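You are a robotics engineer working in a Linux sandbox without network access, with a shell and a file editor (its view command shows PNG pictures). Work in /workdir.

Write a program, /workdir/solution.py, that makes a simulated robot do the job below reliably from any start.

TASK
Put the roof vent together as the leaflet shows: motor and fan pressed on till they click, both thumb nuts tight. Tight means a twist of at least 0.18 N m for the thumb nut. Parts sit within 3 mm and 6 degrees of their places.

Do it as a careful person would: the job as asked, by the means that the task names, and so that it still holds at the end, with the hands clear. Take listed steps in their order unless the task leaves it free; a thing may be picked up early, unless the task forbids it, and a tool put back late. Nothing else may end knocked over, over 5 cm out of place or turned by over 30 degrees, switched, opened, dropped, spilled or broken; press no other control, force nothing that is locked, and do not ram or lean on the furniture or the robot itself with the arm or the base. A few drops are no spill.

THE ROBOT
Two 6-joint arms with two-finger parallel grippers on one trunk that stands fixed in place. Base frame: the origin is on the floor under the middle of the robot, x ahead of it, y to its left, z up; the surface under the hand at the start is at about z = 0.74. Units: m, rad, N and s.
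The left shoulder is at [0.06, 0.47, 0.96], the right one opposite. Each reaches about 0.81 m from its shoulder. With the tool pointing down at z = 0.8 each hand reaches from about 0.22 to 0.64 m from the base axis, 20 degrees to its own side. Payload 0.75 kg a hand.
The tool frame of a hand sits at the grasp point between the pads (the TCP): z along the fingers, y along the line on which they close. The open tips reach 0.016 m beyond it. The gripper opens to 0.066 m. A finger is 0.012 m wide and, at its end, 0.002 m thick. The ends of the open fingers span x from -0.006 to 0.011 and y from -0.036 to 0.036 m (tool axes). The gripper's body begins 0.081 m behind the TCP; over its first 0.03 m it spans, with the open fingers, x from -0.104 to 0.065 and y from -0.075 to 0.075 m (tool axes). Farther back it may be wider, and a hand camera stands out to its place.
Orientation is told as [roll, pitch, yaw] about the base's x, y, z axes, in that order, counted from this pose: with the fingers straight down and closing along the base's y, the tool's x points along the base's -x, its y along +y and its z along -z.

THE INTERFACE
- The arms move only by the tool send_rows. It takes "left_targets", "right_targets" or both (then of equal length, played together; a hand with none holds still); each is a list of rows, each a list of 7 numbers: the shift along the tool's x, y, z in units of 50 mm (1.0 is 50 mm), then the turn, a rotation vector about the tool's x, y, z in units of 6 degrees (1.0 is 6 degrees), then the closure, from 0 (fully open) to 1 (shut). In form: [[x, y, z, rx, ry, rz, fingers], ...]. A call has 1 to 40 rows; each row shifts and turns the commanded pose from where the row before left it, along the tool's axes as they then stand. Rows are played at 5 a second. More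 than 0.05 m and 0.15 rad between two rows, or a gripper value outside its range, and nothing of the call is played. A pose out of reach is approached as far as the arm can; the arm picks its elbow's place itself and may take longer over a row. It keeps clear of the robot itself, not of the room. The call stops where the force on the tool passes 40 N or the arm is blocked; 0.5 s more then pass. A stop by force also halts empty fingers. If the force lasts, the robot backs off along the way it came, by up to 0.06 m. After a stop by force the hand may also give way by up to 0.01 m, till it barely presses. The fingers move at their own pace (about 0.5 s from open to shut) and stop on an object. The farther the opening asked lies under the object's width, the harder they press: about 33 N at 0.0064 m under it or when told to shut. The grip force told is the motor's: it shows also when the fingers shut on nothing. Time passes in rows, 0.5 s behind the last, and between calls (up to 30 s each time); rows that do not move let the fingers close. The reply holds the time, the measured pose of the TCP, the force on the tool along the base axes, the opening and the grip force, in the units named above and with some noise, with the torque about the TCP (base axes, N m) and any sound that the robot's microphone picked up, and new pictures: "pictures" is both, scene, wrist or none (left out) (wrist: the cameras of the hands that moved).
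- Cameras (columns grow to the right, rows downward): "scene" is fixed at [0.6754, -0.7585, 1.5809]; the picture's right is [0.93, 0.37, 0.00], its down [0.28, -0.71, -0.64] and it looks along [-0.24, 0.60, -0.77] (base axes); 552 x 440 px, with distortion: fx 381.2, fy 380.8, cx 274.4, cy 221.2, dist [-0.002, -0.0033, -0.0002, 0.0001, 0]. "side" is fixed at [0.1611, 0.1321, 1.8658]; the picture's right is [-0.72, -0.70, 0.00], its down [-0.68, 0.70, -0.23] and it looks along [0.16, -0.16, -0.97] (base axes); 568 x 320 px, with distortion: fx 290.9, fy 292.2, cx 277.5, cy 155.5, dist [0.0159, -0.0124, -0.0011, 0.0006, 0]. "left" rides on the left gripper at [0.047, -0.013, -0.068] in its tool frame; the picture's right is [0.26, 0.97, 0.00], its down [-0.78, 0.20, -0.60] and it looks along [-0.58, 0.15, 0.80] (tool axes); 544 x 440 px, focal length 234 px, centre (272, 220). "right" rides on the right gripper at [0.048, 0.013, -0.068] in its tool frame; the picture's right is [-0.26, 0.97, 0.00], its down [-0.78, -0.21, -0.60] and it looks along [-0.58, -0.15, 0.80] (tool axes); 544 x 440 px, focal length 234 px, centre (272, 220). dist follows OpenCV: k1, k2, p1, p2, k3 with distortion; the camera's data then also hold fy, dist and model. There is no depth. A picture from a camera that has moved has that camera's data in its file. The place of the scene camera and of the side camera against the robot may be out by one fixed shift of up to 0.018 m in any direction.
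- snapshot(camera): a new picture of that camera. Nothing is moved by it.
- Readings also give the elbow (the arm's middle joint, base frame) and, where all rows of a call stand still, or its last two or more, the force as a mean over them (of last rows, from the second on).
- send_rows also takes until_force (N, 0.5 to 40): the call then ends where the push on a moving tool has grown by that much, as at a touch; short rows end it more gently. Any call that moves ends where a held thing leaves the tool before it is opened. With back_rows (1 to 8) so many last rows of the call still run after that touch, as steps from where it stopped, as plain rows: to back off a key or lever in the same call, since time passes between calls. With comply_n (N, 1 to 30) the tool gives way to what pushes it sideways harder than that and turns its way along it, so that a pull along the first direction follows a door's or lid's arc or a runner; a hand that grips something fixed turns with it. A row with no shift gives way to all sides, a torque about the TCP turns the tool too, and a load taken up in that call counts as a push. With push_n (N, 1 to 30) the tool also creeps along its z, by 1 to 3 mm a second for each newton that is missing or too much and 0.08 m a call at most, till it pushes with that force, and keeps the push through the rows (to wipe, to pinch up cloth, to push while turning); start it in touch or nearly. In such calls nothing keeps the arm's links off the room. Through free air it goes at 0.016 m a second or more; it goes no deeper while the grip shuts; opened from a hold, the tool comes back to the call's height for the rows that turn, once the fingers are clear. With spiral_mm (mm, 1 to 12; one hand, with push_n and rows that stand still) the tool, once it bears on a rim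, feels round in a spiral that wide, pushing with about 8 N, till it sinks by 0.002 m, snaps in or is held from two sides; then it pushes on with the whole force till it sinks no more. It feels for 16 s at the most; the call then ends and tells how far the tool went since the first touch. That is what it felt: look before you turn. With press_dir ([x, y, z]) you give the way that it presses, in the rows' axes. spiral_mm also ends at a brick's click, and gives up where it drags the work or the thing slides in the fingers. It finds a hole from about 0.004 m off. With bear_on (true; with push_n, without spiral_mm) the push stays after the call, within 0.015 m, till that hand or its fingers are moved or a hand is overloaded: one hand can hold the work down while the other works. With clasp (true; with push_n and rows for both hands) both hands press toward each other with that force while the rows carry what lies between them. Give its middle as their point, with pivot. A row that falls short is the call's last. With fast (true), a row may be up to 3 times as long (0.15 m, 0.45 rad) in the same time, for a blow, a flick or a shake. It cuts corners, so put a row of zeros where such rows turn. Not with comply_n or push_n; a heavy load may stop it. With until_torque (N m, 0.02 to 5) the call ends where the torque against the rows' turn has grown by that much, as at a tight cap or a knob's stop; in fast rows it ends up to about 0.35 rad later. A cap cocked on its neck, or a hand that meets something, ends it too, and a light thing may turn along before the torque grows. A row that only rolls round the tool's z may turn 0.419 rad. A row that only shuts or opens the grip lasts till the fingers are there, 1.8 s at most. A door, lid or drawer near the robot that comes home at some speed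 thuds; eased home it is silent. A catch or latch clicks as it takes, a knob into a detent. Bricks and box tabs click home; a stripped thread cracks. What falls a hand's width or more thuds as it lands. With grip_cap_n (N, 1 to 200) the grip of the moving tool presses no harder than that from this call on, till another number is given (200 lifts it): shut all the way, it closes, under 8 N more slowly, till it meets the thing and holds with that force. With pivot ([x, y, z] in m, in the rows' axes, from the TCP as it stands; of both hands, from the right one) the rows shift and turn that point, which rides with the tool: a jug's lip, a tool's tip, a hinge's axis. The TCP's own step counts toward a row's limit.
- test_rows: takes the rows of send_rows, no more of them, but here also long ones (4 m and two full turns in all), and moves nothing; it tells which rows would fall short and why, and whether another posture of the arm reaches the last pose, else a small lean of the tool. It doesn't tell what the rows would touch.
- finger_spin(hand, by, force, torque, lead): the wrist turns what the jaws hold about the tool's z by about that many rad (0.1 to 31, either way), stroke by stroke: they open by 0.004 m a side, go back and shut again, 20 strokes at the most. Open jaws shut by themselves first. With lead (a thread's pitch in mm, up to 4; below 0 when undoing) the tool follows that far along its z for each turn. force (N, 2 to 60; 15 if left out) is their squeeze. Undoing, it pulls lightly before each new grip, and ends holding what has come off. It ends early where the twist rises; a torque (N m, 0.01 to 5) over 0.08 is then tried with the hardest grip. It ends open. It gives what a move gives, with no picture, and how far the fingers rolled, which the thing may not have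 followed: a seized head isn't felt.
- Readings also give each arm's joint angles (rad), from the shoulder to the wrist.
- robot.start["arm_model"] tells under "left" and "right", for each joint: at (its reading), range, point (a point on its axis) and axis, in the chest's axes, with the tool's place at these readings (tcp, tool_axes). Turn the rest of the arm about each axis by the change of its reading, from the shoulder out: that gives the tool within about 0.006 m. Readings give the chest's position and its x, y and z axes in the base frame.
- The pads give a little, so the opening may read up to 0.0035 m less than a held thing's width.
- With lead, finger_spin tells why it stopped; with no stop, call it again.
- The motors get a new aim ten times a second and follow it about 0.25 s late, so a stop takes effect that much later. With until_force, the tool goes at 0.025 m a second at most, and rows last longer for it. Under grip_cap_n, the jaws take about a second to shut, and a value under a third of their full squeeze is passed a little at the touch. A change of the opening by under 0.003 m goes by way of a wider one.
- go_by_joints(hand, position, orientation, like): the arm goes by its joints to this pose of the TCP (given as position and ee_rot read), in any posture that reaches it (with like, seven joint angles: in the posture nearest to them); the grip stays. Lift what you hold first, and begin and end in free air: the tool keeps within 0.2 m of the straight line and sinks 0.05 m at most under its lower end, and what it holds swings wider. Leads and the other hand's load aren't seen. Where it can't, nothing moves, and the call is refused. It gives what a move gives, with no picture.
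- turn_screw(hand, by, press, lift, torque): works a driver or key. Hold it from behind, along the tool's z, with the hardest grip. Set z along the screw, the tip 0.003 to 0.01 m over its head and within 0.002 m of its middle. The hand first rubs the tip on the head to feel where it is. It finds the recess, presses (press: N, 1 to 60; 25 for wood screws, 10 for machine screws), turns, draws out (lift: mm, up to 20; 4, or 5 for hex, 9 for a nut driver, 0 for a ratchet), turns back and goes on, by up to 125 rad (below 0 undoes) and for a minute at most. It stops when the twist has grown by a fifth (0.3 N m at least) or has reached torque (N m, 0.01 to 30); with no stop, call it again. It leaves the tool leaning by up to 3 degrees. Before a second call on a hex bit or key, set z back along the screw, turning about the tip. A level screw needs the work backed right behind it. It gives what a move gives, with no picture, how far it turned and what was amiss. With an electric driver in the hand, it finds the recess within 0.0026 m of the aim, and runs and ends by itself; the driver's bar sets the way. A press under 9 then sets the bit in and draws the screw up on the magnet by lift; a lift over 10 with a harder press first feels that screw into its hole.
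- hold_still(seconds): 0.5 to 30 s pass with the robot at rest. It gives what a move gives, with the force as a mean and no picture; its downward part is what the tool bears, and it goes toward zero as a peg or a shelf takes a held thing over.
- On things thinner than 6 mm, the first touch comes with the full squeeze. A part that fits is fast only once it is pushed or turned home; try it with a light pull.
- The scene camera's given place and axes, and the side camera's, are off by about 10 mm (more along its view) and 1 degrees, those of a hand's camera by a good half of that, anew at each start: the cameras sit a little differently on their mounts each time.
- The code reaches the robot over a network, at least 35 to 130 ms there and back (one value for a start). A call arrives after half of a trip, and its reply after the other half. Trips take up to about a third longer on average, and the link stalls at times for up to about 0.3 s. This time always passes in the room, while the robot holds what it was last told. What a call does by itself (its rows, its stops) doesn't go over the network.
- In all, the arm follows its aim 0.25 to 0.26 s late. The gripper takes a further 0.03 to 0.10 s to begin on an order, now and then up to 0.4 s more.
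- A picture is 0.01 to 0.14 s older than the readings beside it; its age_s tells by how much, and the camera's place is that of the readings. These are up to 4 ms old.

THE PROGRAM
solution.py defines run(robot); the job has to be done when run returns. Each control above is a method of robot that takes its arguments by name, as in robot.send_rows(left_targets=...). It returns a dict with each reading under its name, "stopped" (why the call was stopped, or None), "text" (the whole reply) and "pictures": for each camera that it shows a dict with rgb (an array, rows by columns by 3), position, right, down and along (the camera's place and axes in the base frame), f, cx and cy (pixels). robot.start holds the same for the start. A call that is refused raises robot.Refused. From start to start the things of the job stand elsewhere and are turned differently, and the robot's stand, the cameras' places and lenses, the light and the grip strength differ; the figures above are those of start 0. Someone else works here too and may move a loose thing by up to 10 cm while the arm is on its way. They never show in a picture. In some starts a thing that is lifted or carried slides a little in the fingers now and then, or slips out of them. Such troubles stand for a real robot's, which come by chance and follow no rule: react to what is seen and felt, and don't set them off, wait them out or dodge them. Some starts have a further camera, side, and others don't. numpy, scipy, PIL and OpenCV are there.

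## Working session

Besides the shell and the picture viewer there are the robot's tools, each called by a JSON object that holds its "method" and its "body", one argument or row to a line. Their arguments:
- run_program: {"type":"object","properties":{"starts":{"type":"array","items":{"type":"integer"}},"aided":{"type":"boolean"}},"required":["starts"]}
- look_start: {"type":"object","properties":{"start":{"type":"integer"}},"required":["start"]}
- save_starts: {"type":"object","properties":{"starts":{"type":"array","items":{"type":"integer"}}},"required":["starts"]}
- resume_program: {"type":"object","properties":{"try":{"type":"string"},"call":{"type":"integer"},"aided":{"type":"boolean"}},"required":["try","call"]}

Start 0 reads:
time_s: 0.0
left_position: [0.345, 0.0739, 0.9952]
left_ee_rot: [0.018, 0.014, -0.005]
left_force: [-0.2, 0.5, 0.4]
left_ft_torque: [0.01, -0.03, 0.02]
left_grip_width: 0.066
left_finger_force: 0.0
left_joint angles: [0.946, 0.485, 0.0, 1.096, 0.002, 1.585, 0.939]
left_elbow: [0.1728, 0.314, 1.1979]
right_position: [0.3479, -0.3176, 1.101]
right_ee_rot: [-0.011, 0.016, 0.003]
right_force: [-0.7, 0.5, 1.1]
right_ft_torque: [0.0, 0.01, 0.04]
right_grip_width: 0.066
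right_finger_force: 0.1
right_joint angles: [0.489, -0.091, 0.0, 1.539, 0.0, 1.714, 0.483]
right_elbow: [0.0881, -0.455, 1.2637]
chest position: [0.0001, -0.0, 0.9599]
chest axes: [[1.0, 0.0, 0.0], [0.0, 1.0, 0.0], [0.0, 0.0, 1.0]]
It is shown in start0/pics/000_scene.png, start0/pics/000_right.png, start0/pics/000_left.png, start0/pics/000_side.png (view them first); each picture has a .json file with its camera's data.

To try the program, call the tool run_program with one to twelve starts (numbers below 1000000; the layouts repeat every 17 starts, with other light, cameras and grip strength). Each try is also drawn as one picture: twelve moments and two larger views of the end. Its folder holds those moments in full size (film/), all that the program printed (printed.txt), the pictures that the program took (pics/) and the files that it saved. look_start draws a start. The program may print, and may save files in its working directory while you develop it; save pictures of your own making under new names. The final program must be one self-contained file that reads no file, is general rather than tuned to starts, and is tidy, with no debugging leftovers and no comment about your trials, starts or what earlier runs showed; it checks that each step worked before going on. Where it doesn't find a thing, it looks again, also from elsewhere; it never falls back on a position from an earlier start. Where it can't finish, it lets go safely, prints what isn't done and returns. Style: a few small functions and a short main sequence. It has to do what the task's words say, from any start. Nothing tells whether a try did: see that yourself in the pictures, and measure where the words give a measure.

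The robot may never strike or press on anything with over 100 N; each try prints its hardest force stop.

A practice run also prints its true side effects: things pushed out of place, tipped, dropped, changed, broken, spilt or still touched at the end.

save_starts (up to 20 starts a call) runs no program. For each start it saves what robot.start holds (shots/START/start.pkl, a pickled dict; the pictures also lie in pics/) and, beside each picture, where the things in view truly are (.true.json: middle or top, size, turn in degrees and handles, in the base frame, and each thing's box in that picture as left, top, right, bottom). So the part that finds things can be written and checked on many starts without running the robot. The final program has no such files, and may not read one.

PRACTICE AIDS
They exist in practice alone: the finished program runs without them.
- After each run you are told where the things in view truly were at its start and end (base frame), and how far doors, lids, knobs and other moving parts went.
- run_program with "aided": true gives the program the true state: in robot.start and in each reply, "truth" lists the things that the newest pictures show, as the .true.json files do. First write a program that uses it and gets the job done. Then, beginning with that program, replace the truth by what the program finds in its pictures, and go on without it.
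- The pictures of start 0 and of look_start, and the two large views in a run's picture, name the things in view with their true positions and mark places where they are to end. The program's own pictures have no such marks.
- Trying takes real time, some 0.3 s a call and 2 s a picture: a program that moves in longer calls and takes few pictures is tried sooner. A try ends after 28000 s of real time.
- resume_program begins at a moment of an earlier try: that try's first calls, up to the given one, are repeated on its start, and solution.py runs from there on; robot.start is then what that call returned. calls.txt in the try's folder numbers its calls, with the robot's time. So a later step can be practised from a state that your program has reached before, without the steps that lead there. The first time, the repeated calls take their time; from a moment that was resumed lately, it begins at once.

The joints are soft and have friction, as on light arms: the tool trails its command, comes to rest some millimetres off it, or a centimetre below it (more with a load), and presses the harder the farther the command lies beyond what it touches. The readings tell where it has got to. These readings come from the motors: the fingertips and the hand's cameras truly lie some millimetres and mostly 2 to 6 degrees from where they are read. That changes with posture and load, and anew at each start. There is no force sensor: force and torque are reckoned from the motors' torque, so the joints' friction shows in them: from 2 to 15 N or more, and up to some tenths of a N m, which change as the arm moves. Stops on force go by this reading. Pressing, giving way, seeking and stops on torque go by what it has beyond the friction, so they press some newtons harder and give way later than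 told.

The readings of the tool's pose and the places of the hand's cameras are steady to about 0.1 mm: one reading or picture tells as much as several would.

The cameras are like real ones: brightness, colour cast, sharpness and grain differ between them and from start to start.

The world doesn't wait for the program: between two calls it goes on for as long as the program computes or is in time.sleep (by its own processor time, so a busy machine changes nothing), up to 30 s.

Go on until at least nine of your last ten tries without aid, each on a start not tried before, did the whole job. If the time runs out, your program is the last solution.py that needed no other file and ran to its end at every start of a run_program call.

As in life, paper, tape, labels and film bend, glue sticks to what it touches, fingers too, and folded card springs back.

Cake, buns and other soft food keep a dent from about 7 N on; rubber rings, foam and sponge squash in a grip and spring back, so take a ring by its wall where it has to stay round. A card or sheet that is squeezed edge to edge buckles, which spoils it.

```bash
cd /workdir; ls -laR . | head -50; nproc; free -g; python3 -c "import numpy, scipy, cv2, PIL; print(numpy.__version__, scipy.__version__, cv2.__version__, PIL.__version__)"; for f in start0/pics/*.json; do echo $f; cat $f; echo; done
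```

```text
.:
total 16
drwxr-xr-x  4 agent agent 4096 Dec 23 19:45 .
drwxr-xr-x 22 root  root  4096 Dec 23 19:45 ..
drwxr-xr-x  2 agent agent 4096 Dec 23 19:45 pics
drwxr-xr-x  3 agent agent 4096 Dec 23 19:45 start0

./pics:
total 8
drwxr-xr-x 2 agent agent 4096 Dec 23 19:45 .
drwxr-xr-x 4 agent agent 4096 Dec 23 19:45 ..

./start0:
total 12
drwxr-xr-x 3 agent agent 4096 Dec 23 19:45 .
drwxr-xr-x 4 agent agent 4096 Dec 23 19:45 ..
drwxr-xr-x 2 agent agent 4096 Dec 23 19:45 pics

./start0/pics:
total 1152
drwxr-xr-x 2 agent agent   4096 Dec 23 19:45 .
drwxr-xr-x 3 agent agent   4096 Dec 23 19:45 ..
-rw-r--r-- 1 agent agent    197 Jan  1  1970 000_left.json
-rw-r--r-- 1 agent agent 317975 Jan  1  1970 000_left.png
-rw-r--r-- 1 agent agent    200 Jan  1  1970 000_right.json
-rw-r--r-- 1 agent agent 256953 Jan  1  1970 000_right.png
-rw-r--r-- 1 agent agent    277 Jan  1  1970 000_scene.json
-rw-r--r-- 1 agent agent 300344 Jan  1  1970 000_scene.png
-rw-r--r-- 1 agent agent    277 Jan  1  1970 000_side.json
-rw-r--r-- 1 agent agent 272433 Jan  1  1970 000_side.png
2
               total        used        free      shared  buff/cache   available
Mem:               3           0           3           0           0           3
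Swap:              0           0           0
2.3.5 1.16.1 4.12.0 12.3.0
start0/pics/000_left.json
{"position": [0.2972, 0.0607, 1.0631], "right": [-0.249, 0.9683, 0.0202], "down": [0.7856, 0.1897, 0.5889], "along": [0.5664, 0.1624, -0.8079], "f": 233.9, "cx": 272.0, "cy": 220.0, "age_s": 0.039}
start0/pics/000_right.json
{"position": [0.3015, -0.3037, 1.1694], "right": [0.2537, 0.9671, -0.0147], "down": [0.7861, -0.1974, 0.5857], "along": [0.5635, -0.1601, -0.8104], "f": 233.9, "cx": 272.0, "cy": 220.0, "age_s": 0.05}
start0/pics/000_scene.json
{"position": [0.6754, -0.7585, 1.5809], "right": [0.9287, 0.3709, 0.0], "down": [0.2845, -0.7124, -0.6415], "along": [-0.2379, 0.5957, -0.7672], "f": 381.2, "cx": 274.4, "cy": 221.2, "fy": 380.8, "dist": [-0.002, -0.0033, -0.0002, 0.0001, 0], "model": "radial", "age_s": 0.068}
start0/pics/000_side.json
{"position": [0.1611, 0.1321, 1.8658], "right": [-0.7172, -0.6968, 0.0], "down": [-0.6789, 0.6988, -0.2253], "along": [0.157, -0.1616, -0.9743], "f": 290.9, "cx": 277.5, "cy": 155.5, "fy": 292.2, "dist": [0.0159, -0.0124, -0.0011, 0.0006, 0], "model": "radial", "age_s": 0.073}
```

View /workdir/start0/pics/000_scene.png

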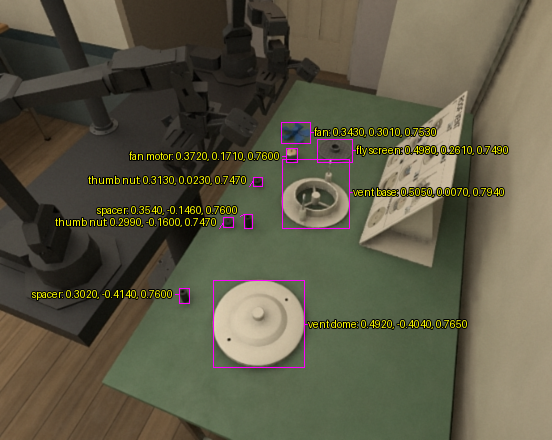

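View /workdir/start0/pics/000_right.png

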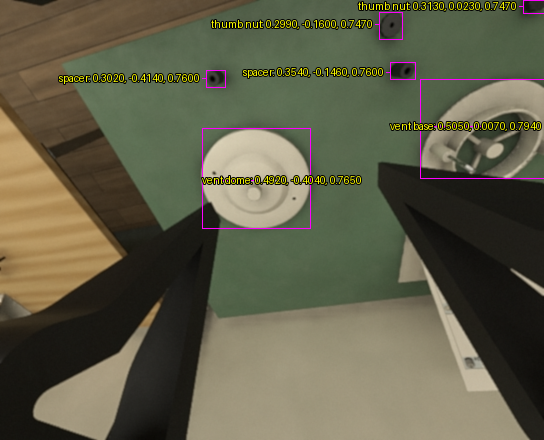

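View /workdir/start0/pics/000_left.png

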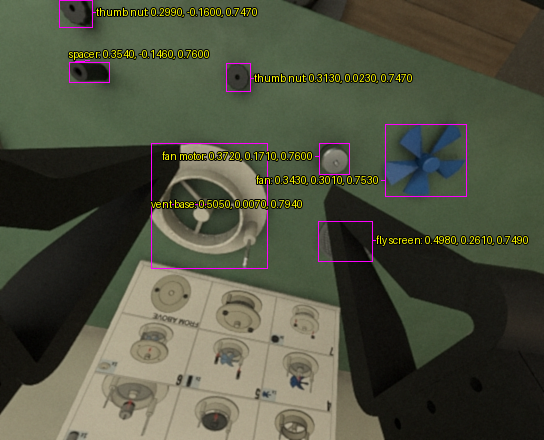

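View /workdir/start0/pics/000_side.png

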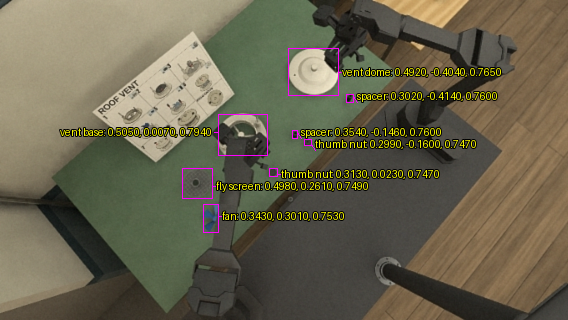

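{"method": "save_starts", "body": {
  "starts": [0,1,2,3,4,5,6,7,8,9,10,11,12,13,14,15,16]
}}

```text
shots/0: start.pkl, pics/000_scene.true.json, pics/000_right.true.json, pics/000_left.true.json, pics/000_side.true.json
shots/1: start.pkl, pics/000_scene.true.json, pics/000_right.true.json, pics/000_left.true.json, pics/000_side.true.json
shots/2: start.pkl, pics/000_scene.true.json, pics/000_right.true.json, pics/000_left.true.json, pics/000_side.true.json
shots/3: start.pkl, pics/000_scene.true.json, pics/000_right.true.json, pics/000_left.true.json, pics/000_side.true.json
shots/4: start.pkl, pics/000_scene.true.json, pics/000_right.true.json, pics/000_left.true.json, pics/000_side.true.json
shots/5: start.pkl, pics/000_scene.true.json, pics/000_right.true.json, pics/000_left.true.json, pics/000_side.true.json
shots/6: start.pkl, pics/000_scene.true.json, pics/000_right.true.json, pics/000_left.true.json, pics/000_side.true.json
shots/7: start.pkl, pics/000_scene.true.json, pics/000_right.true.json, pics/000_left.true.json, pics/000_side.true.json
shots/8: start.pkl, pics/000_scene.true.json, pics/000_right.true.json, pics/000_left.true.json, pics/000_side.true.json
shots/9: start.pkl, pics/000_scene.true.json, pics/000_right.true.json, pics/000_left.true.json, pics/000_side.true.json
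shots/10: start.pkl, pics/000_scene.true.json, pics/000_right.true.json, pics/000_left.true.json, pics/000_side.true.json
shots/11: start.pkl, pics/000_scene.true.json, pics/000_right.true.json, pics/000_left.true.json, pics/000_side.true.json
shots/12: start.pkl, pics/000_scene.true.json, pics/000_right.true.json, pics/000_left.true.json, pics/000_side.true.json
shots/13: start.pkl, pics/000_scene.true.json, pics/000_right.true.json, pics/000_left.true.json, pics/000_side.true.json
shots/14: start.pkl, pics/000_scene.true.json, pics/000_right.true.json, pics/000_left.true.json, pics/000_side.true.json
shots/15: start.pkl, pics/000_scene.true.json, pics/000_right.true.json, pics/000_left.true.json, pics/000_side.true.json
shots/16: start.pkl, pics/000_scene.true.json, pics/000_right.true.json, pics/000_left.true.json, pics/000_side.true.json
```

```bash
cd /workdir; ls shots/0 shots/0/pics; cat shots/0/pics/000_scene.true.json; python3 -c "
import pickle
d=pickle.load(open('shots/0/start.pkl','rb'))
for k,v in d.items():
    if k=='pictures':
        for c,p in v.items(): print(c,{a:(b if a!='rgb' else b.shape) for a,b in p.items()})
    else: print(k,repr(v))
"
```

```text
shots/0:
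pics
start.pkl

shots/0/pics:
000_left.json
000_left.png
000_left.true.json
000_right.json
000_right.png
000_right.true.json
000_scene.json
000_scene.png
000_scene.true.json
000_side.json
000_side.png
000_side.true.json
{"time_s": 0.0, "things": [{"name": "vent base", "centre": [0.505, 0.007, 0.794], "size": [0.198, 0.198, 0.109], "yaw": -100.0, "tilt": 0, "foot_top_z": [0.74, 0.849], "box": [282, 159, 349, 228]}, {"name": "fly screen", "centre": [0.498, 0.261, 0.749], "size": [0.114, 0.114, 0.018], "yaw": 87.0, "tilt": 0, "foot_top_z": [0.74, 0.758], "box": [317, 139, 352, 162]}, {"name": "vent dome", "centre": [0.492, -0.404, 0.765], "size": [0.21, 0.21, 0.05], "yaw": -122.0, "tilt": 0, "foot_top_z": [0.74, 0.79], "box": [213, 280, 304, 367]}, {"name": "spacer", "centre": [0.354, -0.146, 0.76], "size": [0.018, 0.018, 0.04], "yaw": -21.0, "tilt": 0, "foot_top_z": [0.74, 0.78], "box": [244, 214, 252, 228]}, {"name": "spacer", "centre": [0.302, -0.414, 0.76], "size": [0.018, 0.018, 0.04], "yaw": -37.0, "tilt": 0, "foot_top_z": [0.74, 0.78], "box": [179, 288, 189, 303]}, {"name": "fan motor", "centre": [0.372, 0.171, 0.76], "size": [0.036, 0.036, 0.041], "yaw": -45.0, "tilt": 0, "foot_top_z": [0.74, 0.781], "box": [286, 148, 297, 162]}, {"name": "fan", "centre": [0.343, 0.301, 0.753], "size": [0.104, 0.106, 0.026], "yaw": 92.0, "tilt": 0, "foot_top_z": [0.74, 0.766], "box": [281, 122, 310, 143]}, {"name": "thumb nut", "centre": [0.313, 0.023, 0.747], "size": [0.027, 0.027, 0.015], "yaw": -31.0, "tilt": 0, "foot_top_z": [0.74, 0.755], "box": [253, 177, 262, 186]}, {"name": "thumb nut", "centre": [0.299, -0.16, 0.747], "size": [0.027, 0.027, 0.015], "yaw": 30.0, "tilt": 0, "foot_top_z": [0.74, 0.755], "box": [223, 217, 233, 227]}]}stopped None
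text 'time_s: 0.0\nleft_position: [0.345, 0.0739, 0.9952]\nleft_ee_rot: [0.018, 0.014, -0.005]\nleft_force: [-0.2, 0.5, 0.4]\nleft_ft_torque: [0.01, -0.03, 0.02]\nleft_grip_width: 0.066\nleft_finger_force: 0.0\nleft_joint angles: [0.946, 0.485, 0.0, 1.096, 0.002, 1.585, 0.939]\nleft_elbow: [0.1728, 0.314, 1.1979]\nright_position: [0.3479, -0.3176, 1.101]\nright_ee_rot: [-0.011, 0.016, 0.003]\nright_force: [-0.7, 0.5, 1.1]\nright_ft_torque: [0.0, 0.01, 0.04]\nright_grip_width: 0.066\nright_finger_force: 0.1\nright_joint angles: [0.489, -0.091, 0.0, 1.539, 0.0, 1.714, 0.483]\nright_elbow: [0.0881, -0.455, 1.2637]\nchest position: [0.0001, -0.0, 0.9599]\nchest axes: [[1.0, 0.0, 0.0], [0.0, 1.0, 0.0], [0.0, 0.0, 1.0]]'
time_s 0.0
left_position [0.345, 0.0739, 0.9952]
left_ee_rot [0.018, 0.014, -0.005]
left_force [-0.2, 0.5, 0.4]
left_ft_torque [0.01, -0.03, 0.02]
left_grip_width 0.066
left_finger_force 0.0
left_joint angles [0.946, 0.485, 0.0, 1.096, 0.002, 1.585, 0.939]
left_elbow [0.1728, 0.314, 1.1979]
right_position [0.3479, -0.3176, 1.101]
right_ee_rot [-0.011, 0.016, 0.003]
right_force [-0.7, 0.5, 1.1]
right_ft_torque [0.0, 0.01, 0.04]
right_grip_width 0.066
right_finger_force 0.1
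right_joint angles [0.489, -0.091, 0.0, 1.539, 0.0, 1.714, 0.483]
right_elbow [0.0881, -0.455, 1.2637]
chest position [0.0001, -0.0, 0.9599]
chest axes [[1.0, 0.0, 0.0], [0.0, 1.0, 0.0], [0.0, 0.0, 1.0]]
scene {'position': array([ 0.6754, -0.7585,  1.5809]), 'right': array([0.9287, 0.3709, 0.    ]), 'down': array([ 0.2845, -0.7124, -0.6415]), 'along': array([-0.2379,  0.5957, -0.7672]), 'f': 381.2, 'cx': 274.4, 'cy': 221.2, 'fy': 380.8, 'dist': array([-0.002 , -0.0033, -0.0002,  0.0001,  0.    ]), 'model': 'radial', 'age_s': 0.068, 'rgb': (440, 552, 3)}
right {'position': array([ 0.3015, -0.3037,  1.1694]), 'right': array([ 0.2537,  0.9671, -0.0147]), 'down': array([ 0.7861, -0.1974,  0.5857]), 'along': array([ 0.5635, -0.1601, -0.8104]), 'f': 233.9, 'cx': 272.0, 'cy': 220.0, 'age_s': 0.05, 'rgb': (440, 544, 3)}
left {'position': array([0.2972, 0.0607, 1.0631]), 'right': array([-0.249 ,  0.9683,  0.0202]), 'down': array([0.7856, 0.1897, 0.5889]), 'along': array([ 0.5664,  0.1624, -0.8079]), 'f': 233.9, 'cx': 272.0, 'cy': 220.0, 'age_s': 0.039, 'rgb': (440, 544, 3)}
side {'position': array([0.1611, 0.1321, 1.8658]), 'right': array([-0.7172, -0.6968,  0.    ]), 'down': array([-0.6789,  0.6988, -0.2253]), 'along': array([ 0.157 , -0.1616, -0.9743]), 'f': 290.9, 'cx': 277.5, 'cy': 155.5, 'fy': 292.2, 'dist': array([ 0.0159, -0.0124, -0.0011,  0.0006,  0.    ]), 'model': 'radial', 'age_s': 0.073, 'rgb': (320, 568, 3)}
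arm_model {'left': {'at': [0.94632, 0.48468, 0.0, 1.09589, 0.00175, 1.58389, 0.93951], 'range': [[-3.05433, 3.05433], [-1.81514, 1.22173], [0.0, 0.0], [0.03491, 3.10669], [-3.05433, 3.05433], [-1.8326, 2.19911], [-3.05433, 3.05433]], 'point': [[0.06, 0.47, -0.0481], [0.06, 0.47, 0.0], [0.06, 0.47, 0.0], [0.1725, 0.3138, 0.2377], [0.2895, 0.1516, 0.2357], [0.3479, 0.0705, 0.2347], [0.3464, 0.0723, 0.13]], 'axis': [[0.0, 0.0, -1.0], [0.8113, 0.5847, 0.0], [0.0, 0.0, 0.0], [0.8113, 0.5847, 0.0], [-0.5846, 0.8112, 0.0099], [0.8113, 0.5847, -0.0017], [0.0148, -0.0177, 0.9997]], 'slides': [False, False, False, False, False, False, False], 'tcp': [0.345, 0.074, 0.035], 'tool_axes': [[-0.9999, 0.0059, 0.0141], [0.0062, 0.9998, 0.0176], [-0.014, 0.0177, -0.9997]]}, 'right': {'at': [0.48799, -0.09128, 0.0, 1.53973, -0.0007, 1.71304, 0.48381], 'range': [[-3.05433, 3.05433], [-1.81514, 1.22173], [0.0, 0.0], [0.03491, 3.10669], [-3.05433, 3.05433], [-1.8326, 2.19911], [-3.05433, 3.05433]], 'point': [[0.06, -0.47, -0.048], [0.06, -0.47, 0.0], [0.06, -0.47, 0.0], [0.0882, -0.455, 0.3042], [0.2636, -0.362, 0.3286], [0.3512, -0.3154, 0.3408], [0.3494, -0.3165, 0.2361]], 'axis': [[0.0, 0.0, 1.0], [-0.4688, 0.8833, 0.0], [0.0, 0.0, 0.0], [-0.4688, 0.8833, 0.0], [0.8767, 0.4653, 0.1221], [-0.4687, 0.8833, -0.0007], [-0.0173, -0.0099, -0.9998]], 'slides': [False, False, False, False, False, False, False], 'tcp': [0.3479, -0.3174, 0.1411], 'tool_axes': [[-0.9999, -0.0032, 0.0165], [-0.0033, 0.9999, -0.0099], [-0.0165, -0.0099, -0.9998]]}}
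```

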